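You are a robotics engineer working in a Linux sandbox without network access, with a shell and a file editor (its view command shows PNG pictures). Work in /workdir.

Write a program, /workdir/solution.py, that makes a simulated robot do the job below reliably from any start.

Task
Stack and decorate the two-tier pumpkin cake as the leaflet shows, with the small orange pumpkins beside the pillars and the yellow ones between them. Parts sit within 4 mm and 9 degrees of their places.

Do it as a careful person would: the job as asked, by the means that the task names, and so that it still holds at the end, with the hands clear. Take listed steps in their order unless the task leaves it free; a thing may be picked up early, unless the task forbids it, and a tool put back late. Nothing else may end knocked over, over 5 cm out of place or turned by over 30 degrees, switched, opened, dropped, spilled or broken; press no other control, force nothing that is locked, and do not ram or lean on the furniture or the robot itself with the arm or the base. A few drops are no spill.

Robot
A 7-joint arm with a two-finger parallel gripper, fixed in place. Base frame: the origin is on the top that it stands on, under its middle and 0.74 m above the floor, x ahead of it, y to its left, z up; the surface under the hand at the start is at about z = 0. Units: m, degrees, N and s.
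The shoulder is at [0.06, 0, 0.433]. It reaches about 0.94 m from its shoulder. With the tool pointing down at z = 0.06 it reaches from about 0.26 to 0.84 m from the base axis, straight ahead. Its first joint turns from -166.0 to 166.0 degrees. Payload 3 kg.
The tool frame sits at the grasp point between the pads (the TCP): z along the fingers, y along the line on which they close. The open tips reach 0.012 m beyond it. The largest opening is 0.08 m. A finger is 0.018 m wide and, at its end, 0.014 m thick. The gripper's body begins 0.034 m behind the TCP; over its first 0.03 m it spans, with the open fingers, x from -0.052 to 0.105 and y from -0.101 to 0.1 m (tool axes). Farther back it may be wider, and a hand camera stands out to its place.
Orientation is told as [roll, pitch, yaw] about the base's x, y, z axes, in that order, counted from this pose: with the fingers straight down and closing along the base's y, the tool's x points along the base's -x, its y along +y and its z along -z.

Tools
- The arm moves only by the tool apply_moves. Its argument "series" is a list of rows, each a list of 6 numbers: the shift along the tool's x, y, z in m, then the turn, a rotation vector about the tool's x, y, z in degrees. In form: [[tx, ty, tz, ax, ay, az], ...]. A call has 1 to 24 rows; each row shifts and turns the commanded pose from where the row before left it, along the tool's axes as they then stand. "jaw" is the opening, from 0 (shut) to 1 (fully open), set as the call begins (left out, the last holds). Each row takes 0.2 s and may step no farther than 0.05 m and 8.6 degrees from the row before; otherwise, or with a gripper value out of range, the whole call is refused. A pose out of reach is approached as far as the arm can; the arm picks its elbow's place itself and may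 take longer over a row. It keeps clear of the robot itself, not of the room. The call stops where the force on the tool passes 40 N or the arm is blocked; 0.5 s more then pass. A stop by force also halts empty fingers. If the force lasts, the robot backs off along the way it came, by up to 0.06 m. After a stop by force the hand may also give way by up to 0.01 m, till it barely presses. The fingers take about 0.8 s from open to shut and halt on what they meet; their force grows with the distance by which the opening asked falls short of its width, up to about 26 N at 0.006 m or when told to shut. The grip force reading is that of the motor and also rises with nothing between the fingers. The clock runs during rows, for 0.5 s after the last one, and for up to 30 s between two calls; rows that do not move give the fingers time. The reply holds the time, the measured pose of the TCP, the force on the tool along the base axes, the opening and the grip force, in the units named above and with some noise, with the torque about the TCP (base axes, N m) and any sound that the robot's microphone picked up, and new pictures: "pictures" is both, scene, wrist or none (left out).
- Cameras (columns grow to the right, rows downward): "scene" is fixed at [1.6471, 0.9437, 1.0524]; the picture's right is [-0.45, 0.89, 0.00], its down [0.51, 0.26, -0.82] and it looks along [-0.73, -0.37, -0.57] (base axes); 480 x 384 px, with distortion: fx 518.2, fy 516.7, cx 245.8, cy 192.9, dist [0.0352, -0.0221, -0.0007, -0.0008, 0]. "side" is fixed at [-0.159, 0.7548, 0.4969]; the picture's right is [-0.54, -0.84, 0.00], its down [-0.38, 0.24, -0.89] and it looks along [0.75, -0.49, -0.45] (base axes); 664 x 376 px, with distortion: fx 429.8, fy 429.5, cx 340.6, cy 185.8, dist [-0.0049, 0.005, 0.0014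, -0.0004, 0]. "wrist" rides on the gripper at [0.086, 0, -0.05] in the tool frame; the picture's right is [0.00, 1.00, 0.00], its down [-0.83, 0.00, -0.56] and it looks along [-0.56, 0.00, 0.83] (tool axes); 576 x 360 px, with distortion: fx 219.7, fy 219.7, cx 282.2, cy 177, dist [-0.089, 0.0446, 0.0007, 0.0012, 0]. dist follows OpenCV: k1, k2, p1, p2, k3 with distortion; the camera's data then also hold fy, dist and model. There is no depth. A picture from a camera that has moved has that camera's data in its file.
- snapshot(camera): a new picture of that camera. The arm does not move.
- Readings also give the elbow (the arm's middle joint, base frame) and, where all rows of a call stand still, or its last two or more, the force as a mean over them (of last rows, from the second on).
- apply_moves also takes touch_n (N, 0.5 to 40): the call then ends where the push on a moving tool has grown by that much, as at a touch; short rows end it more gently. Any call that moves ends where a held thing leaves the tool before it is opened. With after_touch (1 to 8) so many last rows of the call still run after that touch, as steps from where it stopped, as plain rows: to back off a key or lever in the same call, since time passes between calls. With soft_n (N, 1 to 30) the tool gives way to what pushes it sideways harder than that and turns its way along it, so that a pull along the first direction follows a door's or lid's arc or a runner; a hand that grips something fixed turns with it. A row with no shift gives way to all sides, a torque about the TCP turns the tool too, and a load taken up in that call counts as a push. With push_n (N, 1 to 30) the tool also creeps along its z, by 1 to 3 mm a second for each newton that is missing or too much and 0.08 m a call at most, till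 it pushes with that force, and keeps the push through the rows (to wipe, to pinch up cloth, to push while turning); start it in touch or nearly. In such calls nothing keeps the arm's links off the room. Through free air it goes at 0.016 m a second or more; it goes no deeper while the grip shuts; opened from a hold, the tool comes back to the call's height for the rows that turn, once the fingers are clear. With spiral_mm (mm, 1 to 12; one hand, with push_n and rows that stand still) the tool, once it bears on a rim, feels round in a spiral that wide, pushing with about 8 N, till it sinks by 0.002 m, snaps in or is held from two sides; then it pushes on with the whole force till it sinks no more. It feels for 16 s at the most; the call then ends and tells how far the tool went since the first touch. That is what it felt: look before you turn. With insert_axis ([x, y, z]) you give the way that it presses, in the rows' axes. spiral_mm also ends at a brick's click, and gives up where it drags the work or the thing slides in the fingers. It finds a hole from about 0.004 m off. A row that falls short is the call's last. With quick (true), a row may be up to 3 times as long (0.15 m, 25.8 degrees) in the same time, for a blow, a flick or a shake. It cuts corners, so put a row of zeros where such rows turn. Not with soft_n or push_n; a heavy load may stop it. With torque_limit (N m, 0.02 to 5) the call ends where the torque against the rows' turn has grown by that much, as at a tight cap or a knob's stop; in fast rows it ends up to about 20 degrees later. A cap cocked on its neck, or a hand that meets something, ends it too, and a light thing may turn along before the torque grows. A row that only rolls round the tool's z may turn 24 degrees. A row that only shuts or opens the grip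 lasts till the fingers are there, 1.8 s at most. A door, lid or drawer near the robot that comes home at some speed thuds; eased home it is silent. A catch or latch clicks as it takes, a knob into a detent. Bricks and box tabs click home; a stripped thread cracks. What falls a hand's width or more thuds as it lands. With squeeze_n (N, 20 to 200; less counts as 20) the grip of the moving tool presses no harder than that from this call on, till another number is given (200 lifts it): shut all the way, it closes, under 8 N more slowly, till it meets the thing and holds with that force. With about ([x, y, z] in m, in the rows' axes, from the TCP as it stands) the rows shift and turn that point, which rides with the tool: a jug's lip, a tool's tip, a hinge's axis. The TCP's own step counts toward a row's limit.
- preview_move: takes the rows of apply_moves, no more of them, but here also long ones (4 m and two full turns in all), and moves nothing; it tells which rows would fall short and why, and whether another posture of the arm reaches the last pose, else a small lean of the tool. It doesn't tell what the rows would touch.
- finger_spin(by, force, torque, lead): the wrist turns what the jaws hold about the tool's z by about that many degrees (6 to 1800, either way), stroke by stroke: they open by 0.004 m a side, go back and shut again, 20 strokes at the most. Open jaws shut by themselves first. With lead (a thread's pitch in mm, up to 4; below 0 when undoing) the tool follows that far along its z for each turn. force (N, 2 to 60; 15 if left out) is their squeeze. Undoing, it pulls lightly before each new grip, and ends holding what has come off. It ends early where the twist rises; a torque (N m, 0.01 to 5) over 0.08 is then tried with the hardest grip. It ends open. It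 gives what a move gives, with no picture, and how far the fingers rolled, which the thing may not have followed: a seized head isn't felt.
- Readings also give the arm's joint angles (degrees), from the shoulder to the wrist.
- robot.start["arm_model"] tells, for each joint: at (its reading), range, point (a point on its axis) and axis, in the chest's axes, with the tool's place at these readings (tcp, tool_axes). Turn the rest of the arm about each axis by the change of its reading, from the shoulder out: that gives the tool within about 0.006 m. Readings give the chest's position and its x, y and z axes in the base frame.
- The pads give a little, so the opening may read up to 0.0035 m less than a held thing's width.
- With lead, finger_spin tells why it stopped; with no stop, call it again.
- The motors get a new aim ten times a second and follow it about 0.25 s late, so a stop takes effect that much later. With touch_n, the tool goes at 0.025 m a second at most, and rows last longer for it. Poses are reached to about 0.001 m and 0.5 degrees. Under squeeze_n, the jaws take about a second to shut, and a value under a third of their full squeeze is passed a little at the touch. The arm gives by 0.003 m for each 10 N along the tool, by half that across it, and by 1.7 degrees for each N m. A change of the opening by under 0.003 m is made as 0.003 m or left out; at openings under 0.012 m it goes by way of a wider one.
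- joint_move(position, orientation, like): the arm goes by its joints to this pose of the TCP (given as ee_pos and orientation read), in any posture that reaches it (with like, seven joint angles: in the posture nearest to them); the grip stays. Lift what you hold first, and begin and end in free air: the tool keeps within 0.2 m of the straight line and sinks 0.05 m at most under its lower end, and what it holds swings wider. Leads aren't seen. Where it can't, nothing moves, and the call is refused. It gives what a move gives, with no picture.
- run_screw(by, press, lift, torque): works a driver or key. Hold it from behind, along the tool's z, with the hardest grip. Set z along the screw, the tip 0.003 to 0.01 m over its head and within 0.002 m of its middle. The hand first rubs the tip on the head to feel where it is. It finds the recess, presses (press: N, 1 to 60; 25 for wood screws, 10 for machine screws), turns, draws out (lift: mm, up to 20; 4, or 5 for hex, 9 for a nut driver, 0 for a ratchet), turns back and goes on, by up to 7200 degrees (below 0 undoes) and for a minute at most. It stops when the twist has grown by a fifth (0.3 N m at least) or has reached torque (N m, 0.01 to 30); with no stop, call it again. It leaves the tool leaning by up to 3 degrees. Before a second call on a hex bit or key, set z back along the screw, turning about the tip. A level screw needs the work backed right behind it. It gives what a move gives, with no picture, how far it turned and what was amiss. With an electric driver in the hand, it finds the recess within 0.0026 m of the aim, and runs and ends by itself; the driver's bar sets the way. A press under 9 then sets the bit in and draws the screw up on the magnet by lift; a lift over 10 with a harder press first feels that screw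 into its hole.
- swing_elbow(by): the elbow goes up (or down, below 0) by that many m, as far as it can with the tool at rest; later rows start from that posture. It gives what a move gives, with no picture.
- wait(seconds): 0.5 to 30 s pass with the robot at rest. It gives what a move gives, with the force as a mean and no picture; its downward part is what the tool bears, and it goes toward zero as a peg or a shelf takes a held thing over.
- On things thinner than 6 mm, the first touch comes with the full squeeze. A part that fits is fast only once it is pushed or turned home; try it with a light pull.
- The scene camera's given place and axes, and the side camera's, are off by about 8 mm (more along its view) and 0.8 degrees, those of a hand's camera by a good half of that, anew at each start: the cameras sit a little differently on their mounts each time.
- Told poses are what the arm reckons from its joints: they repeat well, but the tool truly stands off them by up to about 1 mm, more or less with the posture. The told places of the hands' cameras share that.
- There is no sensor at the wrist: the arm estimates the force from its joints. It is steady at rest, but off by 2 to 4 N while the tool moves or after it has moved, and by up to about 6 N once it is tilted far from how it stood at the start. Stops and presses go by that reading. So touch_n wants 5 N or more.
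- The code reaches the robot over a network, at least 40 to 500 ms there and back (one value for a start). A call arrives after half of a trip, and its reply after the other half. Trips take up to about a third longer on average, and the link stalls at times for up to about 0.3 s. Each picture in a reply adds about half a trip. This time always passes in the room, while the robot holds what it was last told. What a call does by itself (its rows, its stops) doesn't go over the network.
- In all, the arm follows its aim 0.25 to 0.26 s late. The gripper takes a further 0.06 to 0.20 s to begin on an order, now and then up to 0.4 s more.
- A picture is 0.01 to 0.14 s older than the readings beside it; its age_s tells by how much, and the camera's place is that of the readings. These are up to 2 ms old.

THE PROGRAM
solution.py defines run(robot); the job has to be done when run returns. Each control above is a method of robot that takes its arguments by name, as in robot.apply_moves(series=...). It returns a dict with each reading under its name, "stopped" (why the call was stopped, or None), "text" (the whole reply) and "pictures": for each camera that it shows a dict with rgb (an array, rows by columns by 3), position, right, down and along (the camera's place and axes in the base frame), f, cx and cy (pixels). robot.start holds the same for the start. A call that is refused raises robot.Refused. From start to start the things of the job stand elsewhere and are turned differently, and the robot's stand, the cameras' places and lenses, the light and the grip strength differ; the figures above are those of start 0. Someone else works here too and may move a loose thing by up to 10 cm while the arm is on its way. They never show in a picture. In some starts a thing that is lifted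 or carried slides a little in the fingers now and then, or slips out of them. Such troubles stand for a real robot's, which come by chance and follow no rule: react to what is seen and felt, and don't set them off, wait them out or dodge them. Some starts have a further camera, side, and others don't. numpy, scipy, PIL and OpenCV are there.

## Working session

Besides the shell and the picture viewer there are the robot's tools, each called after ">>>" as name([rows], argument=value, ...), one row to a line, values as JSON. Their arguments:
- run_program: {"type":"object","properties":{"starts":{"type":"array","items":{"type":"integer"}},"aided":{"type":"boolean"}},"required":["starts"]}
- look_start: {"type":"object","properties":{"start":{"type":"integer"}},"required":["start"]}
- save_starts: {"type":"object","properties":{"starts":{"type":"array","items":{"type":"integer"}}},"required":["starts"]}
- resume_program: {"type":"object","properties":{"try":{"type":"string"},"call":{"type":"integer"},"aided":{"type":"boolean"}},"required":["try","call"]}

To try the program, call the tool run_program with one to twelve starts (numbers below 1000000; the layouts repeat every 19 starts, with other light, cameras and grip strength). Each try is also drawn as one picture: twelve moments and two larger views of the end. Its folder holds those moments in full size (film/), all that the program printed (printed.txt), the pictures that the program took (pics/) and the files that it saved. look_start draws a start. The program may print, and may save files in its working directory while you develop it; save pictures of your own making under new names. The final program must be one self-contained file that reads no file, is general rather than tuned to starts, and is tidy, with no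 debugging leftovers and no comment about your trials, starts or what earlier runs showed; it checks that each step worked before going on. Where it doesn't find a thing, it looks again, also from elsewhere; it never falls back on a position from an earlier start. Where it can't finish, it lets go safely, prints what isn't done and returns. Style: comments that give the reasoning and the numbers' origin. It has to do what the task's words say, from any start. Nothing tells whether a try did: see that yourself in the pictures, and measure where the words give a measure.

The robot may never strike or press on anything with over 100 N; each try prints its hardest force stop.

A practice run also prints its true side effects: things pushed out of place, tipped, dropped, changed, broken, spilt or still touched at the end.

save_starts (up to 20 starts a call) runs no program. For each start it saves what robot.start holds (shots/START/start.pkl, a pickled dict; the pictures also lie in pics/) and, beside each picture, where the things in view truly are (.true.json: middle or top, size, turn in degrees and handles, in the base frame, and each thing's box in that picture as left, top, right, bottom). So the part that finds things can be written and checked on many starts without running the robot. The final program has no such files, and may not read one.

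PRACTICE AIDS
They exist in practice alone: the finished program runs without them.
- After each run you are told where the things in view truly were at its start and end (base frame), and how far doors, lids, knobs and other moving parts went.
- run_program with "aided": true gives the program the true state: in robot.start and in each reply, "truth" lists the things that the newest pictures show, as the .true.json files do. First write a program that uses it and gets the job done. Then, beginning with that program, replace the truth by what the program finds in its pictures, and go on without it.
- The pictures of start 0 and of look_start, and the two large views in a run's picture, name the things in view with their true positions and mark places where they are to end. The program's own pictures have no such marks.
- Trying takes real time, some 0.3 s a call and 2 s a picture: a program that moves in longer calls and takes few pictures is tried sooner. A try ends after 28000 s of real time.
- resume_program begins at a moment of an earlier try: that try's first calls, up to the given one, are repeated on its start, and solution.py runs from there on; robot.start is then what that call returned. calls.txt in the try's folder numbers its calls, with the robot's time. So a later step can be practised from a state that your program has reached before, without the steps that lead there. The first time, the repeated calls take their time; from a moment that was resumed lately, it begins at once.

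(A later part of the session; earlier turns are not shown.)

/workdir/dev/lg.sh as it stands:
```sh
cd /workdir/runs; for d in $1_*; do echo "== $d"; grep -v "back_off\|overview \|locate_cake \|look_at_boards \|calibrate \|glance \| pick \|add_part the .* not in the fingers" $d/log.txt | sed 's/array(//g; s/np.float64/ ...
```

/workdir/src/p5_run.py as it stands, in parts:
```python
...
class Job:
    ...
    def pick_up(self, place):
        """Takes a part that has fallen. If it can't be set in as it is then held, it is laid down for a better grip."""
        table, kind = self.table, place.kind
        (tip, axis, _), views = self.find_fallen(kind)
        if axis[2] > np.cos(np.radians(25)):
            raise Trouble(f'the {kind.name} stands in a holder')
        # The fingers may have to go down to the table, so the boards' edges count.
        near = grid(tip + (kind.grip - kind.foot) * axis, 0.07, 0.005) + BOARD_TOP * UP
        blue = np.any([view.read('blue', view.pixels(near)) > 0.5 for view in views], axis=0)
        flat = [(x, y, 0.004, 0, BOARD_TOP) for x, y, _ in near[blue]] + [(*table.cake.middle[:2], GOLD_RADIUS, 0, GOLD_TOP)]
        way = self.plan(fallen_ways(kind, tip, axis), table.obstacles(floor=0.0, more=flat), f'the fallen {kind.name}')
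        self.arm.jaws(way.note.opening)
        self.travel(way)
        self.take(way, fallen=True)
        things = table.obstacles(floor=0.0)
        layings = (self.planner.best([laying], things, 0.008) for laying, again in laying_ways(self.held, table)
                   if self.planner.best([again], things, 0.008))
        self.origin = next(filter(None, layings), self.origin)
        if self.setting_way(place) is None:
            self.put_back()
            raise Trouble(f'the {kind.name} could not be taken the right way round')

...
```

>>> run_program(starts=[3,9], aided=true)

```text
start 3: the program ran to its end; ended at 841 s after 398 calls; force stops 0; side effects: none; picture: runs/186_start3/film.png
truly, at the start (base frame, m): cake pillar middle [0.659, 0.374, 0.07], turned -175.0 degrees; cake pillar middle [0.724, 0.38, 0.07], turned -175.0 degrees; cake pillar middle [0.789, 0.385, 0.07], turned -175.0 degrees; small sugar pumpkin middle [0.244, 0.382, 0.036], turned -170.0 degrees; small sugar pumpkin middle [0.18, 0.371, 0.036], turned -170.0 degrees; small sugar pumpkin middle [0.191, 0.307, 0.036], turned -170.0 degrees; small sugar pumpkin middle [0.255, 0.318, 0.036], turned -170.0 degrees; small sugar pumpkin middle [0.116, 0.36, 0.036], turned -170.0 degrees; small sugar pumpkin middle [0.127, 0.296, 0.036], turned -170.0 degrees; small cake tier middle [0.736, 0.23, 0.073], turned -175.0 degrees; large sugar pumpkin middle [0.247, 0.22, 0.041], turned -170.0 degrees; cinnamon stick middle [0.164, 0.206, 0.032], turned -170.0 degrees; large cake tier middle [0.465, 0.255, 0.039], turned -180.0 degrees; cake leaflet middle [0.487, -0.025, 0.133], turned -176.0 degrees; tier board middle [0.733, 0.265, 0.026], turned -175.0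 degrees; decoration board middle [0.199, 0.263, 0.017], turned -170.0 degrees
truly, at the end (base frame, m): cake pillar middle [0.465, 0.21, 0.07], turned -55.0 degrees; cake pillar middle [0.504, 0.277, 0.07], turned -140.0 degrees; cake pillar middle [0.427, 0.277, 0.07], turned -86.0 degrees; small sugar pumpkin middle [0.141, 0.464, 0.01], turned 166.0 degrees; small sugar pumpkin middle [0.18, 0.371, 0.036], turned -170.0 degrees; small sugar pumpkin middle [0.305, 0.365, 0.017], turned 85.0 degrees; small sugar pumpkin middle [0.255, 0.318, 0.036], turned -170.0 degrees; small sugar pumpkin middle [0.535, 0.295, 0.08], turned 130.0 degrees; small sugar pumpkin middle [0.127, 0.296, 0.036], turned -170.0 degrees; small cake tier middle [0.736, 0.23, 0.073], turned -175.0 degrees; large sugar pumpkin middle [0.247, 0.22, 0.041], turned -170.0 degrees; cinnamon stick middle [0.164, 0.206, 0.032], turned -170.0 degrees; decoration board middle [0.199, 0.263, 0.017], turned -170.0 degrees; large cake tier middle [0.465, 0.255, 0.039], turned 180.0 degrees
GAVE UP orange pumpkin
GAVE UP orange pumpkin

start 9: the program ran to its end; ended at 540 s after 296 calls; force stops 0; side effects: cake pumpkin on the floor; picture: runs/186_start9/film.png
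truly, at the start (base frame, m): cake pillar middle [0.726, -0.249, 0.07], turned 131.0 degrees; cake pillar middle [0.769, -0.297, 0.07], turned 131.0 degrees; cake pillar middle [0.812, -0.346, 0.07], turned 131.0 degrees; small sugar pumpkin middle [0.419, 0.075, 0.036], turned 138.0 degrees; small sugar pumpkin middle [0.371, 0.119, 0.036], turned 138.0 degrees; small sugar pumpkin middle [0.327, 0.071, 0.036], turned 138.0 degrees; small sugar pumpkin middle [0.375, 0.027, 0.036], turned 138.0 degrees; small sugar pumpkin middle [0.323, 0.163, 0.036], turned 138.0 degrees; small sugar pumpkin middle [0.279, 0.115, 0.036], turned 138.0 degrees; small cake tier middle [0.657, -0.397, 0.073], turned 131.0 degrees; large sugar pumpkin middle [0.293, -0.026, 0.041], turned 138.0 degrees; cinnamon stick middle [0.23, 0.031, 0.032], turned 138.0 degrees; decoration board middle [0.297, 0.037, 0.017], turned 138.0 degrees
truly, at the end (base frame, m): cake pillar middle [0.463, -0.141, 0.07], turned -103.0 degrees; cake pillar middle [0.442, -0.216, 0.07], turned -178.0 degrees; cake pillar middle [0.517, -0.196, 0.07], turned -156.0 degrees; small sugar pumpkin middle [0.988, -0.387, -0.727], turned -91.0 degrees; small sugar pumpkin middle [0.371, 0.119, 0.036], turned 138.0 degrees; small sugar pumpkin middle [0.264, -0.009, 0.022], turned 148.0 degrees; small sugar pumpkin middle [0.375, 0.027, 0.036], turned 138.0 degrees; small sugar pumpkin middle [0.417, -0.241, 0.08], turned -47.0 degrees; small sugar pumpkin middle [0.279, 0.115, 0.036], turned 138.0 degrees; small cake tier middle [0.657, -0.397, 0.073], turned 131.0 degrees; large sugar pumpkin middle [0.293, -0.026, 0.041], turned 138.0 degrees; cinnamon stick middle [0.23, 0.031, 0.032], turned 138.0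 degrees; decoration board middle [0.297, 0.037, 0.017], turned 138.0 degrees; large cake tier middle [0.474, -0.184, 0.039], turned 135.0 degrees
GAVE UP orange pumpkin
GAVE UP orange pumpkin
```

```bash
cd /workdir; sh dev/lg.sh 186 | grep -v "come_over (\|set_in \[\|check_holder False\|put_back\|DONE pillar\|sight_held\|measure_tier" | sed "s/ pumpkin//g; s/'share.*//; s/could not be taken the right way round/RELAID/" | cut -c1-115 | head -120
```

```text
== 186_start3
152 c103 DROP orange [243. 380.3 108.2]
172 c113 find_fallen orange ([134.6, 455.5, 9.9]), 'err', [ 0.4, -1.5, 0.1]), 'tilt', 66, 66, 
213 c127 TROUBLE in pick_up the orange RELAID pic 21
231 c135 find_fallen orange ([137.7, 459.6, 10.2]), 'err', [ 0.3, -1.6, -0.2]), 'tilt', 67, 66, 
271 c149 TROUBLE in pick_up the orange RELAID pic 25
290 c157 find_fallen orange ([138. , 460.5, 9.8]), 'err', [-0. , -1.5, 0.2]), 'tilt', 67, 66, 
329 c171 TROUBLE in pick_up the orange RELAID pic 29
348 c179 find_fallen orange ([138.6, 461.3, 9.9]), 'err', [ 0.4, -1.3, 0.1]), 'tilt', 66, 66, 
387 c193 TROUBLE in pick_up the orange RELAID pic 33
406 c201 find_fallen orange ([139.1, 462.2, 9.7]), 'err', [ 0.9, -1.2, 0.3]), 'tilt', 66, 66, 
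445 c215 TROUBLE in pick_up the orange RELAID pic 37
464 c223 find_fallen orange ([139.6, 463.4, 9.7]), 'err', [ 0.4, -1.4, 0.3]), 'tilt', 67, 66, 
500 c237 TROUBLE in pick_up the orange RELAID pic 41
500 c237 GAVE UP orange the orange RELAID
514 c248 DROP orange [117. 359.9 97.7]
516 c250 check_holder True
548 c276 DONE orange
563 c288 DROP orange [191.8 303.9 111. ]
584 c298 find_fallen orange ([304.4, 366.7, 17. ]), 'err', [ 0.6, -1.7, 0. ]), 'tilt', 136, 136, 
584 c298 TROUBLE in pick_up there is no free way to the fallen orange pic 52
714 c352 find_fallen orange ([304.5, 366.7, 17.2]), 'err', [ 0.5, -1.7, -0.2]), 'tilt', 136, 136, 
714 c352 TROUBLE in pick_up there is no free way to the fallen orange pic 78
803 c384 find_fallen orange ([140.1, 464.5, 9.9]), 'err', [ 0.9, -1.5, 0.1]), 'tilt', 66, 66, 
841 c398 TROUBLE in pick_up the orange RELAID pic 93
841 c398 GAVE UP orange the orange RELAID
== 186_start9
159 c103 DROP orange [417.1 75.5 100.9]
170 c111 TROUBLE in find_fallen there is no free way to look from pic 20
248 c157 DONE orange
267 c170 DROP orange [325.1 71.4 109. ]
271 c172 TROUBLE in find_fallen there is no free way to look from pic 35
358 c212 TROUBLE in find_fallen there is no free way to look from pic 55
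399 c232 TROUBLE in find_fallen there is no free way to look from pic 65
399 c232 GAVE UP orange there is no free way to look from
408 c236 TROUBLE in find_fallen there is no free way to look from pic 67
452 c256 TROUBLE in find_fallen there is no free way to look from pic 77
496 c276 TROUBLE in find_fallen there is no free way to look from pic 87
540 c296 TROUBLE in find_fallen there is no free way to look from pic 97
540 c296 GAVE UP orange there is no free way to look from
```

```bash
cd /workdir; wc -l src/*.py; ls dev; ls runs | tail -8
```

```text
    57 src/p0_kit.py
   210 src/p1_arm.py
   185 src/p2_plan.py
   589 src/p3_see.py
   323 src/p4_job.py
   638 src/p5_run.py
  2002 total
_e.py
_state.py
a.png
all_scene.png
all_side.png
all_wrist.png
b.png
ba.py
base.py
body.py
c.png
data.py
debug.py
drop.py
e.py
e0.py
e1.py
e2.py
e3.py
ed.py
flat.py
job_truth.py
lay.py
lg.sh
lib.py
lib0.py
mk.sh
mkr.sh
mont.py
mounts.pkl
o.py
o1
o2
offl.py
ov.py
p4_pinch.py
pin.py
plan0.py
pr.sh
reach.py
rect.py
ser.py
show.py
slides.py
sq.py
sum.sh
t.py
t10.py
t11.py
t12.py
t13.py
t14.py
t15.py
t16.py
t17.py
t18.py
t19.py
t2.py
t3.py
t4.py
t5.py
t6.py
t7.out
t7.py
t8.py
t9.py
tier_t.py
w.py
x.py
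183_start1
183_start15
183_start25
183_start27
184_start1
185_start1
186_start3
186_start9
```

```bash
cd /workdir; cat src/p5_run.py
```

```text
# ----------------------------------------------------------------------------------- the job

class Job:
    ATTEMPTS = 7        # at each step; a fallen part may take four of them

    def __init__(self, robot):
        self.robot, self.arm, self.table = robot, Arm(robot), Table()
        self.planner = Planner(self.arm)
        self.mount, self.calibrated = np.zeros(6), False
        self.held = None        # a Grip or a HeldTier
        self.origin = None      # the Way by which the held thing was taken, up to the last pose passed
        self.lost_at = None     # where a part left the hand, till it has been looked for
        self.doubted = []       # where a part seemed to wait, but didn't
        self.sandwich, self.strength = SANDWICH, 26.0       # the full squeeze; each grip tells it anew

    # ------------------------------------------------------------------------------ moving

    def load(self):
        if self.held is None:
            return []
        return [part_balls(self.held) if isinstance(self.held, Grip) else tier_balls(self.held)]

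    def check_hold(self):
        """A hard part keeps the jaws apart (the pads give by up to 5 mm); the soft tier is checked by sight."""
        if isinstance(self.held, Grip) and not -0.006 < self.arm.width - 2 * self.held.kind.radius < 0.003:
            kind, self.held, self.lost_at = self.held.kind, None, self.arm.p
            raise Trouble(f'the {kind.name} is not in the fingers')

    def follow(self, motion):
        """A stop for a lost thing also comes when it has only slid; then the move goes on."""
        for _ in range(3):
            stopped = motion()
            self.check_hold()
            if not stopped:
                return
            if 'left the tool' not in stopped:
                break
            if isinstance(self.held, HeldTier) and self.sandwich_force() < 0.3 * SANDWICH_FORCE:
                self.held = None
                raise Trouble('the small tier slipped out of the grip')
        raise Trouble(f'the arm was stopped ({stopped})')

    def go(self, p, R, **options):
        self.follow(lambda: self.arm.move(p, R, **options))

    def plan(self, ways, obstacles, what, least=0.001):
        way = self.planner.best(ways, obstacles, least)
        if way is None:
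            raise Trouble(f'there is no free way to {what}')
        return way

    def travel(self, way):
        balls = np.vstack([hand_balls(self.arm.width), *self.load()])
        self.follow(lambda: self.planner.travel(way, self.table.obstacles(), balls))

    def back_off(self):
        """Out from between things after a step has failed; a hand that is high up is clear already."""
        arm = self.arm
        if self.table.obstacles().gap(posed(np.vstack([hand_balls(arm.width), *self.load()]), arm.p, arm.R)) < 0.01:
            arm.move(arm.p + 0.04 * (UP if self.held else way_out(arm.R)), arm.R, step=0.005)

    # ----------------------------------------------------------------------------- looking

    def past_the_hand(self, picture, hidden=()):
        carried = finger_balls(self.arm.width) + self.load()
        return View(picture, self.mount, [posed(balls, self.arm.p, self.arm.R) for balls in carried] + list(hidden))

    def view(self, hidden=()):
        picture = self.arm.picture()
        self.check_hold()
        return self.past_the_hand(picture, hidden)

    def look_at(self, points, distance, slants, earlier=None, toward=None, hidden=()):
        """Goes where the points are in view, but not to an `earlier` place of the camera."""
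        earlier = [] if earlier is None else earlier
        balls = np.vstack([hand_balls(self.arm.width), *self.load()])
        ways = view_ways(points, distance, slants, balls, earlier, toward)
        self.travel(self.plan(ways, self.table.obstacles(), 'look from', least=0.012))
        view = self.view(hidden)
        earlier.append(view.origin)
        return view

    def glance(self):
        """A first idea of the cake and the leaflet from the fixed camera, good to about 2 cm."""
        view = View(self.robot.start['pictures']['scene'])
        for middle, _, _ in search(view, CAKE_PATTERN, grid([0.3, 0], 0.75, 0.02), 0.02, least=0.7):
            self.table.cake, self.table.leaflet = Disc(middle, 0.0), find_leaflet(view, middle, least=0.55)

    def overview(self):
        """From high up: the cake roughly, the leaflet and the two boards; sweeps the table if need be."""
        table, earlier = self.table, []
        sweep = [0.5 * heading(azimuth) for azimuth in (0, 35, -35, 70, -70)]
        middle = table.cake.middle if table.cake else sweep.pop(0)
        for _ in range(9):
            points = circle(0.25, 0.03)
            if table.leaflet:       # the boards lie left and right of the cake, as the leaflet faces it
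                points = points * [0.8, 1.5, 1] @ turned('z', table.leaflet.yaw).T
            view = self.look_at(middle + points, 0.46, (5, 15, -10), earlier)
            found = search(view, CAKE_FROM_ABOVE, grid(middle, 0.3, 0.015), 0.015, least=0.6)
            if found:
                middle = found[0][0]
                table.leaflet = (find_leaflet(view, middle, table.leaflet) or find_leaflet(view, middle)
                                 or table.leaflet)
                table.patches = blue_patches(view, middle)
                if table.leaflet and len(table.patches) == 2:
                    table.cake = Disc(middle, table.cake.yaw if table.cake else 0.0)
                    return view
            elif sweep:
                middle = sweep.pop(0)
        raise Trouble('the cake, the leaflet and the two boards were not all found')

    def calibrate(self):
        """The hand's camera is up to 1 cm off its told place; the cake's holes, seen from four sides, tell how."""
        table, views, cakes = self.table, [], []
        for turn, slant in ((-70, 28), (70, 28), (0, 38), (0, -10), (-35, 10), (35, 10)):
            view = self.look_at(table.cake.middle + circle(0.09, CAKE_TOP), 0.21, (slant,),
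                                toward=azimuth_of(table.cake.middle) + turn)
            cake = find_cake(view, table.cake.middle, 0.04, table.filled)
            if cake:
                views, cakes = views + [view], cakes + [cake]
            if len(views) == 4:
                mount, cake, misfit = calibrate(views, cakes, table.filled)
                if misfit < 1.2:
                    self.mount, self.calibrated, table.cake = mount, True, cake
                    return
                break
        raise Trouble("the cake's holes were not seen in the same places from four sides")

    def locate_cake(self):
        """By its marks; once the small tier covers those, by the topmost hole."""
        table, earlier = self.table, []
        for _ in range(3):
            top = table.stacked[-1][1] if table.stacked else CAKE_TOP
            view = self.look_at(table.cake.middle + circle(0.09, top), 0.23, (5, 18), earlier)
            if table.stacked:
                hole = find_hole(view, at_height(table.cake.middle, top), (PICK_HOLE, STICK_HOLE)[len(table.stacked) > 1], 0.025)
                cake = None if hole is None else table.cake._replace(middle=at_height(hole, 0))
            else:
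                cake = find_cake(view, table.cake.middle, 0.12, table.filled)
            if cake:
                table.cake = cake
                return
        raise Trouble('the cake is not where it was')

    def missing(self):
        """The kinds of which fewer are known than the cake still needs."""
        needed = [place.kind for place in PLACES + TOPPINGS if place not in self.table.filled]
        known = [kind for kind, _ in self.table.waiting] + ([self.held.kind] if isinstance(self.held, Grip) else [])
        return [kind for kind in set(needed) if known.count(kind) < needed.count(kind)]

    def look_at_boards(self):
        """Finds the parts and the small tier; looks from other sides while something is missing."""
        table, earlier = self.table, []
        table.waiting, table.tier = [], None
        # What stands on the cake must not be taken for a part on a board behind it.
        cake = [np.c_[np.vstack([circle(r, z) for z in (0, top)]) + [x, y, 0], np.zeros(24)]
                for x, y, r, _, top in table.drums()]
        for patch in table.patches * 4:
            points = np.vstack([patch[::3], patch[::7] + 0.09 * UP])
            view = self.look_at(points, 0.3, (15, 5, -15, 28), earlier, hidden=cake)
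            poses = on_blue(view, grid(patch.mean(axis=0), 0.2, 0.003))
            for shape, count in ((PILLAR, 3), (LARGE, 1), (ORANGE, 6), (STICK, 1)):
                for kind, spot in find_parts(view, shape, poses, count):
                    if all(apart(spot, other) > 0.03 for _, other in table.waiting):
                        table.waiting.append((kind, spot))
            if table.tier is None and not table.stacked:
                table.tier = find_tier(view, patch.mean(axis=0), 0.15)
                if table.tier is not None:
                    table.board = find_board(view, table.tier) or table.board
            if not self.missing() and (table.stacked or table.tier is not None and table.board):
                return

    def survey(self):
        view = self.overview()
        if self.calibrated:
            self.locate_cake()
        else:
            self.calibrate()
            view.remount(self.mount)
            self.table.leaflet = find_leaflet(view, self.table.cake.middle, self.table.leaflet) or self.table.leaflet
        self.look_at_boards()

    # ------------------------------------------------------------------- the upright parts

    def pick(self, kind):
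        table, arm = self.table, self.arm
        least = -0.002 if kind is STICK else 0.001      # under the robot's plate a finger may have to brush it
        options = [(self.planner.best(pick_ways(kind, spot), table.obstacles(skip=spot), least), spot)
                   for other, spot in table.waiting if other is kind]
        way, spot = min(options, key=lambda option: option[0].cost if option[0] else np.inf)
        if way is None:
            self.doubt(spot, f'there is no free way to the {kind.name}')
        arm.jaws(kind.opening)
        self.travel(way)
        # Measured again from the very posture that takes it, so that the arm's own errors cancel.
        found = find_parts(self.view(), kind, grid(spot, 0.006, 0.003), 1)
        if not found or found[0][0] is not kind or apart(found[0][1], spot) > 0.006:
            self.doubt(spot, f'the {kind.name} is not where it was')
        table.waiting = [entry for entry in table.waiting if entry[1] is not spot]
        table.holders.append((kind, spot))
        self.take(way._replace(poses=[(p + found[0][1] - spot, R) for p, R in way.poses]))

    def doubt(self, spot, why):
        """What is taken for a waiting part a second time, and again isn't one, may be a fallen one."""
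        self.table.waiting = [entry for entry in self.table.waiting if entry[1] is not spot]
        if any(apart(spot, other) < 0.02 for other in self.doubted):
            self.lost_at = spot
        self.doubted.append(spot)
        raise Trouble(why)

    def take(self, way, fallen=False):
        """Beside a fallen part the fingers feel their way, and may meet the ground a little early."""
        arm, kind, (grasp, R) = self.arm, way.note.kind, way.poses[2]
        self.go(*way.poses[1])
        if fallen:
            arm.move(grasp, R, step=0.003, touch_n=10)
            if np.linalg.norm(grasp - arm.p) > 0.005:
                raise Trouble(f'the fingers did not get down beside the {kind.name}')
            way = way._replace(note=way.note._replace(tip=way.note.tip + R.T @ (grasp - arm.p)))
            arm.jaws(2 * kind.radius + 0.003)       # a finger that arrives at full speed flings it away
        else:
            self.go(grasp, R, step=0.008)
        arm.jaws(0.0, squeeze_n=20 if kind is STICK else 200)       # the full squeeze cracks cinnamon
        self.held, self.origin = way.note, way
        self.check_hold()
        self.strength = arm.squeeze
        self.go(*way.poses[3], step=0.006)
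        self.go(*way.poses[4])

    def fallen_candidates(self, kind, spots):
        """What looks like that part and is not a known thing: (middle, yaw, the height that it lies on)."""
        table, earlier = self.table, []
        for spot in spots:
            view = self.look_at(at_height(spot, 0) + circle(0.18, 0), 0.36, (5, 15, 28), earlier)
            grounds = [(spot, 0.22, BOARD_TOP / 2), (table.cake.middle, CAKE_RADIUS, CAKE_TOP)]
            for middle, reach, ground in grounds + [(table.cake.middle, TIER_RADIUS, TIER_TOP)] * bool(table.stacked):
                for p, yaw in find_lying(view, kind, middle, reach, ground):
                    if apart(p, middle) < reach and table.obstacles(floor=0.0).gap(sight_balls(p, view.origin, 0.0)) > -0.002:
                        yield p, yaw, ground

    def inspect(self, kind, middle, yaw, ground):
        """A candidate from three sides; returns its pose, or None if it isn't that part, and the views."""
        earlier, sides = [], (yaw if kind in RODS else azimuth_of(middle)) + np.array([-90, 90, 0])
        views = [self.look_at(middle + circle(0.06, 0), 0.19, (32, 22, 12), earlier, side) for side in sides]
        sightings = [(view, *found) for view in views for found in find_lying(view, kind, middle, 0.02, ground)[:1]]
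        return fit_lying(kind, *zip(*sightings)) if len(sightings) > 1 else None, views

    def find_fallen(self, kind):
        """Looks where it was lost, then twice over the table."""
        spots = [self.table.cake.middle] + [patch.mean(axis=0) for patch in self.table.patches]
        spots, self.lost_at, tried = [self.lost_at] * (self.lost_at is not None) + 2 * spots, None, []
        for middle, yaw, ground in self.fallen_candidates(kind, spots):
            if sum(apart(middle, other) < 0.02 for other in tried) < 2:
                tried.append(middle)
                with contextlib.suppress(Trouble):      # a candidate out of reach is no reason to stop looking
                    fit, views = self.inspect(kind, middle, yaw, ground)
                    if fit:
                        return fit, views
        raise Trouble(f'no {kind.name} was found')

    def pick_up(self, place):
        """Takes a part that has fallen. If it can't be set in as it is then held, it is laid down for a better grip."""
        table, kind = self.table, place.kind
        (tip, axis, _), views = self.find_fallen(kind)
        if axis[2] > np.cos(np.radians(25)):
            raise Trouble(f'the {kind.name} stands in a holder')
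        # The fingers may have to go down to the table, so the boards' edges count.
        near = grid(tip + (kind.grip - kind.foot) * axis, 0.07, 0.005) + BOARD_TOP * UP
        blue = np.any([view.read('blue', view.pixels(near)) > 0.5 for view in views], axis=0)
< truncated lines 272-337 >
...both.
        """
        table, confirmed = self.table, False
        for _ in range(4):
            expected, planned, way = table.hole(place), self.held, self.setting_way(place)
            if way is None:
                raise Trouble('there is no free way to the hole')
            self.travel(way)
            hole = self.sight_hole(self.sight_held_part(), place)
            if self.held.axis is not planned.axis:
                continue        # the hand has to lean otherwise, and needs room for that
            if hole is not None or confirmed:
                return expected if hole is None else hole, upright(self.held, way.note)
            self.locate_cake()
            confirmed = apart(table.hole(place), expected) < 0.003
        raise Trouble('the hole was not found')

    def enters(self, over, R):
        """Sinks the tip 8 mm, feeling at rest after each step, as the force is unsteady on the move.

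        A tip beside the hole meets 1.5 to 3 N for each mm, so these steps end under the 7 N that dent.
        """
        arm = self.arm
        self.go(over + 0.002 * UP, R, step=0.004, rest=2)
        force, sag = arm.force[2], arm.p[2] - over[2] - 0.002
        for depth in (-0.0003, 0.001, 0.0023, 0.0037, 0.0055, 0.008):
            self.go(over - depth * UP, R, rest=2)
            if arm.force[2] - force > 3.2 or arm.p[2] - (over[2] - depth) - sag > 0.0015:
                self.go(over + 0.005 * UP, R)
                return False
        return True

    def set_in(self, place):
        """Returns whether the part is then seen in its place."""
        table, arm, kind = self.table, self.arm, place.kind
        hole, R = self.come_over(place)
        aim = hole - R @ self.held.tip
        self.go(aim + 0.02 * UP, R, step=0.01)
        self.follow(lambda: arm.align(aim + 0.008 * UP, R, self.held.tip))
        tries = aim + NEAR_MISSES @ turned('z', azimuth_of(np.cross(R[:, 1], UP))).T
        over = next((p for p in tries if self.enters(p, R)), None)
        if over is None:
            raise Trouble(f'the {kind.name} did not go into its hole')
        depth = sinking(self.held, over, R, table.top(table.hole(place)))
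        arm.move(over - depth * UP, R, step=0.005, touch_n=6)
        self.check_hold()
        if over[2] - arm.p[2] < min(depth / 2, 0.02):   # deeper than that it is guided, and slips on when let go
            self.go(over + 0.008 * UP, R, step=0.005)
            raise Trouble(f'the {kind.name} stuck in its hole')
        self.held = None
        arm.jaws(kind.opening - 0.004 * (kind is not STICK))
        table.filled.add(place)
        if not place.ring:
            table.stacked.append((kind.radius, seated_top(kind, hole[2])))
        self.go(arm.aim[0] - 0.03 * R[:, 2], R, step=0.01)
        self.go(arm.aim[0] + 0.03 * UP, R)
        return stands_in(self.view(), kind, hole)

    def confirm(self, place):
        """Looks from elsewhere. A hole counts as taken, and is kept clear of, till it is seen empty."""
        table, kind, earlier = self.table, place.kind, []
        hole = table.hole(place)
        for _ in range(3):
            view = self.look_at(hole + circle(0.04, 0.02), 0.2, (30, 40), earlier)
            if stands_in(view, kind, hole):
                return
            if find_hole(view, hole, HOLES[kind], 0.002) is not None:
                table.filled.remove(place)
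                del table.stacked[len(table.stacked) - (not place.ring):]
                self.lost_at = hole
                break
        raise Trouble(f'the {kind.name} does not stand in its hole')

    def add_part(self, place):
        if place in self.table.filled:
            return self.confirm(place)
        if self.lost_at is not None and self.table.holders:
            self.check_holder()
        if self.held is None and self.lost_at is None and any(kind is place.kind for kind, _ in self.table.waiting):
            self.pick(place.kind)
        elif self.held is None:
            self.pick_up(place)
        if not self.set_in(place):
            self.confirm(place)

    # ---------------------------------------------------------------------- the small tier

    def measure_tier(self):
        """The tier and its board in one picture, so that the one is known well against the other."""
        table, earlier = self.table, []
        for _ in range(3):
            points = table.board.middle + board_edges(0.01, 3)[0] @ turned('z', table.board.yaw).T
            view = self.look_at(points, 0.3, (10, 0, 25), earlier)
            tier, board = find_tier(view, table.board.middle, 0.03), find_board(view, table.board.middle)
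            if tier is not None and board:
                table.tier, table.board = tier, board
                return
        raise Trouble('the small tier is not on its pedestal')

    def overhang_tier(self, azimuth):
        table, short = self.table, 0.0
        for pushes in range(5):
            goal = table.board.middle + OVERHANG * heading(azimuth)
            if apart(table.tier, goal) < 0.002:
                return
            # Leaning fingers meet the rounded edge late; a second push makes up for what the first fell short by.
            ahead = unit(at_height(goal - table.tier, 0))
            way = self.plan(push_ways(table.tier, goal + short * ahead), table.obstacles(), 'the small tier')
            self.arm.jaws(PUSH_OPENING)
            self.travel(way)
            self.follow(lambda: self.arm.align(*way.poses[1]))
            self.go(*way.poses[2], step=0.002)
            for pose in way.poses[3:]:
                self.go(*pose)
            self.arm.jaws(FULL_OPENING)
            self.measure_tier()
            short = 0.0 if pushes % 2 else np.clip((goal - table.tier) @ ahead, 0, 0.004)
        raise Trouble('the small tier did not slide to the edge of its pedestal')

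    def sight_held_tier(self):
        """Measures the tier in the grip; returns a view of what lies beyond it."""
        arm, picture = self.arm, self.arm.picture()
        view = View(picture, self.mount, [posed(balls, arm.p, arm.R) for balls in finger_balls(arm.width)])
        for droop, out in ((0, 0), (8, 0.002), (0, 0.008), (14, 0.006)):     # it turns about the lower pad's tip
            turn, pivot = turned('x', droop), np.array([0, self.held.middle[1], 0.012])
            middle = pivot + turn @ (self.held.middle + [0, 0, out] - pivot)
            fit = fit_tier(view, arm.p + arm.R @ middle, arm.R @ turn @ self.held.axis, squashed=0.13)
            if fit:
                self.held = self.held._replace(middle=arm.R.T @ (fit[0] - arm.p), axis=arm.R.T @ fit[1])
                return self.past_the_hand(picture)
        raise Trouble('the small tier is not seen in the grip')

    def scoop_tier(self):
        """Brings the lower finger under the plate; returns the journey, its first poses and the jaws' order."""
        table, arm = self.table, self.arm
        arm.jaws(FULL_OPENING, squeeze_n=200)
        self.measure_tier()
        # The hand's model is generous at its lower end, which has to come within a hair of the table.
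        obstacles = table.obstacles(skip=table.board.middle, floor=-0.01)
        way = self.plan(tier_ways(table.board, table.cake), obstacles, 'the small tier', least=0.0005)
        azimuth = way.note.azimuth
        self.overhang_tier(azimuth)
        # The jaws jerk on by several mm if something soft leaves them short of their order.
        order = arm.order_rounded_down(self.sandwich - JAW_GIVE * SANDWICH_FORCE / self.strength)
        self.travel(way)
        self.follow(lambda: arm.align(*scoop_poses(table.board.middle, azimuth)[1]))
        fit = fit_tier(self.view(), at_height(table.tier, PEDESTAL_TOP), UP, (SANDWICH - self.sandwich) / TIER_HEIGHT)
        if fit is None:
            raise Trouble('the small tier is not where it was')
        # Sideways the hand lines up with the tier; ahead it is the pedestal that limits it.
        overhang = (table.tier - table.board.middle) @ heading(azimuth)
        poses = scoop_poses(fit[0] - overhang * heading(azimuth), azimuth)
        for pose in poses[2:5]:
            self.go(*pose, step=0.004)
        for pose in poses[5:len(SCOOP) + 1]:
            self.go(*pose, step=0.002, turn=1.0)
        return way.note, poses, order

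    def sandwich_force(self):
        """A single reading is off by up to 0.7 N."""
        self.arm.wait(1.5)
        forces = []
        for _ in range(6):
            self.arm.stay()
            forces.append(self.arm.squeeze)
        return np.mean(forces)

    def take_tier(self):
        """The grip is tried in small lifts, while the tier's far edge would still come down on the pedestal."""
        journey, poses, order = self.scoop_tier()
        self.arm.jaws(order)
        self.held, self.origin = WELL_HELD._replace(offset=journey.offset), Way(0.0, poses[:len(SCOOP) + 1], None)
        self.table.tier = None
        force = self.sandwich_force()
        firm = force > 0.7 * SANDWICH_FORCE
        for pose in poses[len(SCOOP) + 1:]:
            if not firm:
                self.sandwich -= max(0.001, round((SANDWICH_FORCE - force) / SPONGE_STIFFNESS, 3))
                raise Trouble('the small tier sits loosely in the grip')
            self.origin.poses.append(pose)
            self.go(*pose, step=0.003 if pose is not poses[-1] else 0.01, turn=1.5)
            self.sight_held_tier()
            # Farther out than 45 mm the pad is on the cake's rounded edge, and it works its way out.
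            firm = self.held.middle[2] < 0.045 and self.held.axis[1] > np.cos(np.radians(4.5))
        return journey

    def return_tier(self):
        """Back onto the pedestal, and out the way that the hand came."""
        arm, poses = self.arm, self.origin.poses
        if apart(arm.p, poses[-1][0]) > 0.02:
            self.carry_tier(poses[-1], max(arm.p[2], poses[-1][0][2]))
        for pose in poses[:len(SCOOP) - 1:-1]:
            arm.move(*pose, step=0.004, turn=1.5)
        self.held = None
        arm.jaws(TIER_HEIGHT + 0.001)
        back = 0.0035 * unit(at_height(-arm.R[:, 2], 0))    # else the opening finger may land on the pedestal's rim
        self.go(arm.aim[0] + back, arm.aim[1])
        arm.jaws(FULL_OPENING)
        for p, R in poses[len(SCOOP) - 1::-1]:
            self.go(p + back, R, step=0.005, turn=1.5)

    def carry_tier(self, pose, height):
        """In slow rows: a joint move jolts enough to work it loose."""
        for p, R in carry_poses((self.arm.p, self.arm.R), pose, height) + [pose]:
            if self.planner.posture(p, R, self.arm.q) is None:
                raise Trouble('there is no free way for the small tier')
            self.go(p, R, step=0.005, turn=1.7)

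    def seat_tier(self, journey):
        """Returns whether the tier is then seen in its place."""
        table, arm = self.table, self.arm
        self.carry_tier(stack_poses(self.held, table.cake, journey.pillar)[0], journey.height)
        # The tier and the pillars' mouths in one picture: the camera's errors are the same for both.
        mouths = sight_marks(self.sight_held_tier(), table.cake, table.filled)
        if len(mouths) < 2:
            raise Trouble('the pillars are not where they were')
        shift = at_height(np.mean([p - table.hole(place) for place, p in mouths.items()], axis=0), 0)
        cake = table.cake._replace(middle=table.cake.middle + shift)
        poses = stack_poses(self.held, cake, journey.pillar)
        self.follow(lambda: arm.align(*poses[1]))
        for pose in poses[2:len(LOWER)]:
            self.go(*pose, step=0.002)
        self.held = None
        arm.jaws(FULL_OPENING)
        table.stacked.append((TIER_RADIUS, TIER_TOP))
        for pose in poses[len(LOWER):-2]:
            self.go(*pose, step=0.003, turn=1.5)
        self.go(*poses[-2], step=0.01)
        view = self.view()
        self.go(*poses[-1])
        return sits_on_pillars(view, cake)

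    def stack_tier(self):
        table, earlier = self.table, []
        if not table.stacked:
            self.locate_cake()
            if self.seat_tier(self.take_tier()):
                return
        points = table.cake.middle + circle(TIER_RADIUS, PILLAR_TOP + TIER_HEIGHT / 2)
        if not any(sits_on_pillars(self.look_at(points, 0.2, (55, 45), earlier), table.cake) for _ in range(3)):
            raise Trouble('the small tier does not sit on its pillars')

    # ---------------------------------------------------------------------------- the whole

    def put_back(self):
        """Takes the held part back to its holder; one that had fallen is laid down so that it can be taken better."""
        arm, planned = self.arm, self.origin.note
        poses = [(p - R @ (self.held.tip - planned.tip), R) for p, R in self.origin.poses]
        self.travel(self.plan([Way(0.0, poses[-1:], self.origin.balls[-1:])], self.table.obstacles(), 'put it down', -0.01))
        (grasp, R), lifted = poses[2], poses[3][0]
        for shift in NEAR_MISSES:
            self.go(lifted + shift, R, step=0.006)
            arm.move(grasp + shift, R, step=0.002, touch_n=10)
            if arm.p[2] < grasp[2] + 0.006:
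                break
        self.held, self.lost_at = None, None if (R @ planned.axis)[2] > 0.9 else arm.p
        arm.jaws(planned.opening)
        for p, R in poses[1::-1]:
            self.go(p + shift, R, step=0.005)

    def get_clear(self, empty_handed):
        if isinstance(self.held, HeldTier):
            self.return_tier()
        self.back_off()
        if self.held and empty_handed:
            self.put_back()

    def attempt(self, step, *arguments):
        """After a trouble everything is looked at anew, as things may have been moved; a lost part is sought first."""
        for failures in range(self.ATTEMPTS):
            try:
                if failures:
                    self.get_clear(empty_handed=failures % 2 == 0)
                if (failures or not self.table.patches) and self.lost_at is None:
                    self.survey()
                return step(*arguments)
            except Exception as trouble:    # also a refused call, or a picture that upsets a fit
                last = trouble
        raise Trouble(last)

    def give_up(self, trouble):
        try:
            self.get_clear(empty_handed=True)
        except Exception as further:
            print(f'Could not put the held thing back: {further}.')
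        left = [place.kind.name for place in PLACES + TOPPINGS if place not in self.table.filled]
        print(f'Stopped: {trouble}. Not done:', ', '.join(left + ['small tier'] * (not self.table.stacked)))

    def run(self):
        self.glance()
        try:
            for place in PLACES:
                self.attempt(self.add_part, place)
            self.attempt(self.stack_tier)
            for place in TOPPINGS:
                self.attempt(self.add_part, place)
        except Trouble as trouble:
            self.give_up(trouble)


def run(robot):
    Job(robot).run()
```

```bash
cd /workdir; sed -n 266,340p src/p5_run.py
```

```text
        (tip, axis, _), views = self.find_fallen(kind)
        if axis[2] > np.cos(np.radians(25)):
            raise Trouble(f'the {kind.name} stands in a holder')
        # The fingers may have to go down to the table, so the boards' edges count.
        near = grid(tip + (kind.grip - kind.foot) * axis, 0.07, 0.005) + BOARD_TOP * UP
        blue = np.any([view.read('blue', view.pixels(near)) > 0.5 for view in views], axis=0)
        flat = [(x, y, 0.004, 0, BOARD_TOP) for x, y, _ in near[blue]] + [(*table.cake.middle[:2], GOLD_RADIUS, 0, GOLD_TOP)]
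        way = self.plan(fallen_ways(kind, tip, axis), table.obstacles(floor=0.0, more=flat), f'the fallen {kind.name}')
        self.arm.jaws(way.note.opening)
        self.travel(way)
        self.take(way, fallen=True)
        things = table.obstacles(floor=0.0)
        layings = (self.planner.best([laying], things, 0.008) for laying, again in laying_ways(self.held, table)
                   if self.planner.best([again], things, 0.008))
        self.origin = next(filter(None, layings), self.origin)
        if self.setting_way(place) is None:
            self.put_back()
            raise Trouble(f'the {kind.name} could not be taken the right way round')

    def check_holder(self):
        """A part that slips on the way up may drop straight back into its holder."""
        kind, spot = self.table.holders[-1]
        if apart(self.lost_at, spot) < 0.03:
            view = self.look_at(spot + circle(0.04, kind.top), 0.22, (15, 28))
            if find_parts(view, kind, grid(spot, 0.003, 0.003), 1):
                self.table.waiting.append(self.table.holders.pop())
                self.lost_at = None

    def sight_held_part(self):
        """Measures the part in the grip, where it may have slid or turned; returns a view of what lies beyond it."""
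        arm, picture = self.arm, self.arm.picture()
        self.check_hold()
        view, (kind, tip, axis, _) = View(picture, self.mount), self.held
        if kind in RODS and abs(axis @ unit(CAMERA)) > 0.8:     # seen end on, it shows neither a slide nor a turn
            return self.past_the_hand(picture)
        slides = np.arange(-0.002, kind.top - kind.grip + 0.012, 0.001)
        pitches = np.degrees(0.003 / (kind.top - kind.foot)) * np.arange(-4, 5)
        guesses = [(arm.p + arm.R @ turned('y', pitch) @ (tip - slide * axis), arm.R @ turned('y', pitch) @ axis)
                   for slide, pitch in itertools.product(slides, pitches)]
        fit, least = None, 0.6
        for guess in [(arm.p + arm.R @ tip, arm.R @ axis)] + clearest([view], kind, guesses, 3):
            other = fit_part([view], kind, guess, arm.R[:, 1], -tip @ axis, [0.001, 0.0007, 0.002, 0.01, 0.04])
            if other.share > least:
                fit, least = other, other.share + 0.03
        if fit:
            # The lean is measured to 2.5 degrees only, and a pillar that is set by that much binds in its hole.
            turned_in_grip = (arm.R @ axis) @ fit[1] < np.cos(np.radians(4))
            self.held = self.held._replace(tip=arm.R.T @ (fit[0] - arm.p), axis=arm.R.T @ fit[1] if turned_in_grip else axis)
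        return self.past_the_hand(picture)

    def sight_hole(self, view, place):
        """The hole as this picture has it; one that doesn't show is inferred from the nearest marks."""
        table = self.table
        hole = table.hole(place)
        if unit(view.origin - hole)[2] < 0.5:       # at so flat a look, a mm of height counts as two ahead
            return None
        if not place.ring:
            return find_hole(view, hole, HOLES[place.kind], 0.005)
        marks = sight_marks(view, table.cake, table.filled)
        if place in marks or not marks:
            return marks.get(place)
        return hole + np.average([at_height(p - table.hole(other), 0) for other, p in marks.items()], axis=0,
                                 weights=[(apart(p, hole) + 0.02) ** -2 for p in marks.values()])

    def setting_way(self, place):
        table, hole = self.table, self.table.hole(place)
        return self.planner.best(set_ways(self.held, hole, table.top(hole)), table.obstacles(sink=hole[2]))

    def come_over(self, place):
        """Brings the held part to its hole; returns the hole and the tool's axes.

        Part and hole are measured in one picture, so that the camera's errors are the same for both.
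        """
        table, confirmed = self.table, False
        for _ in range(4):
```

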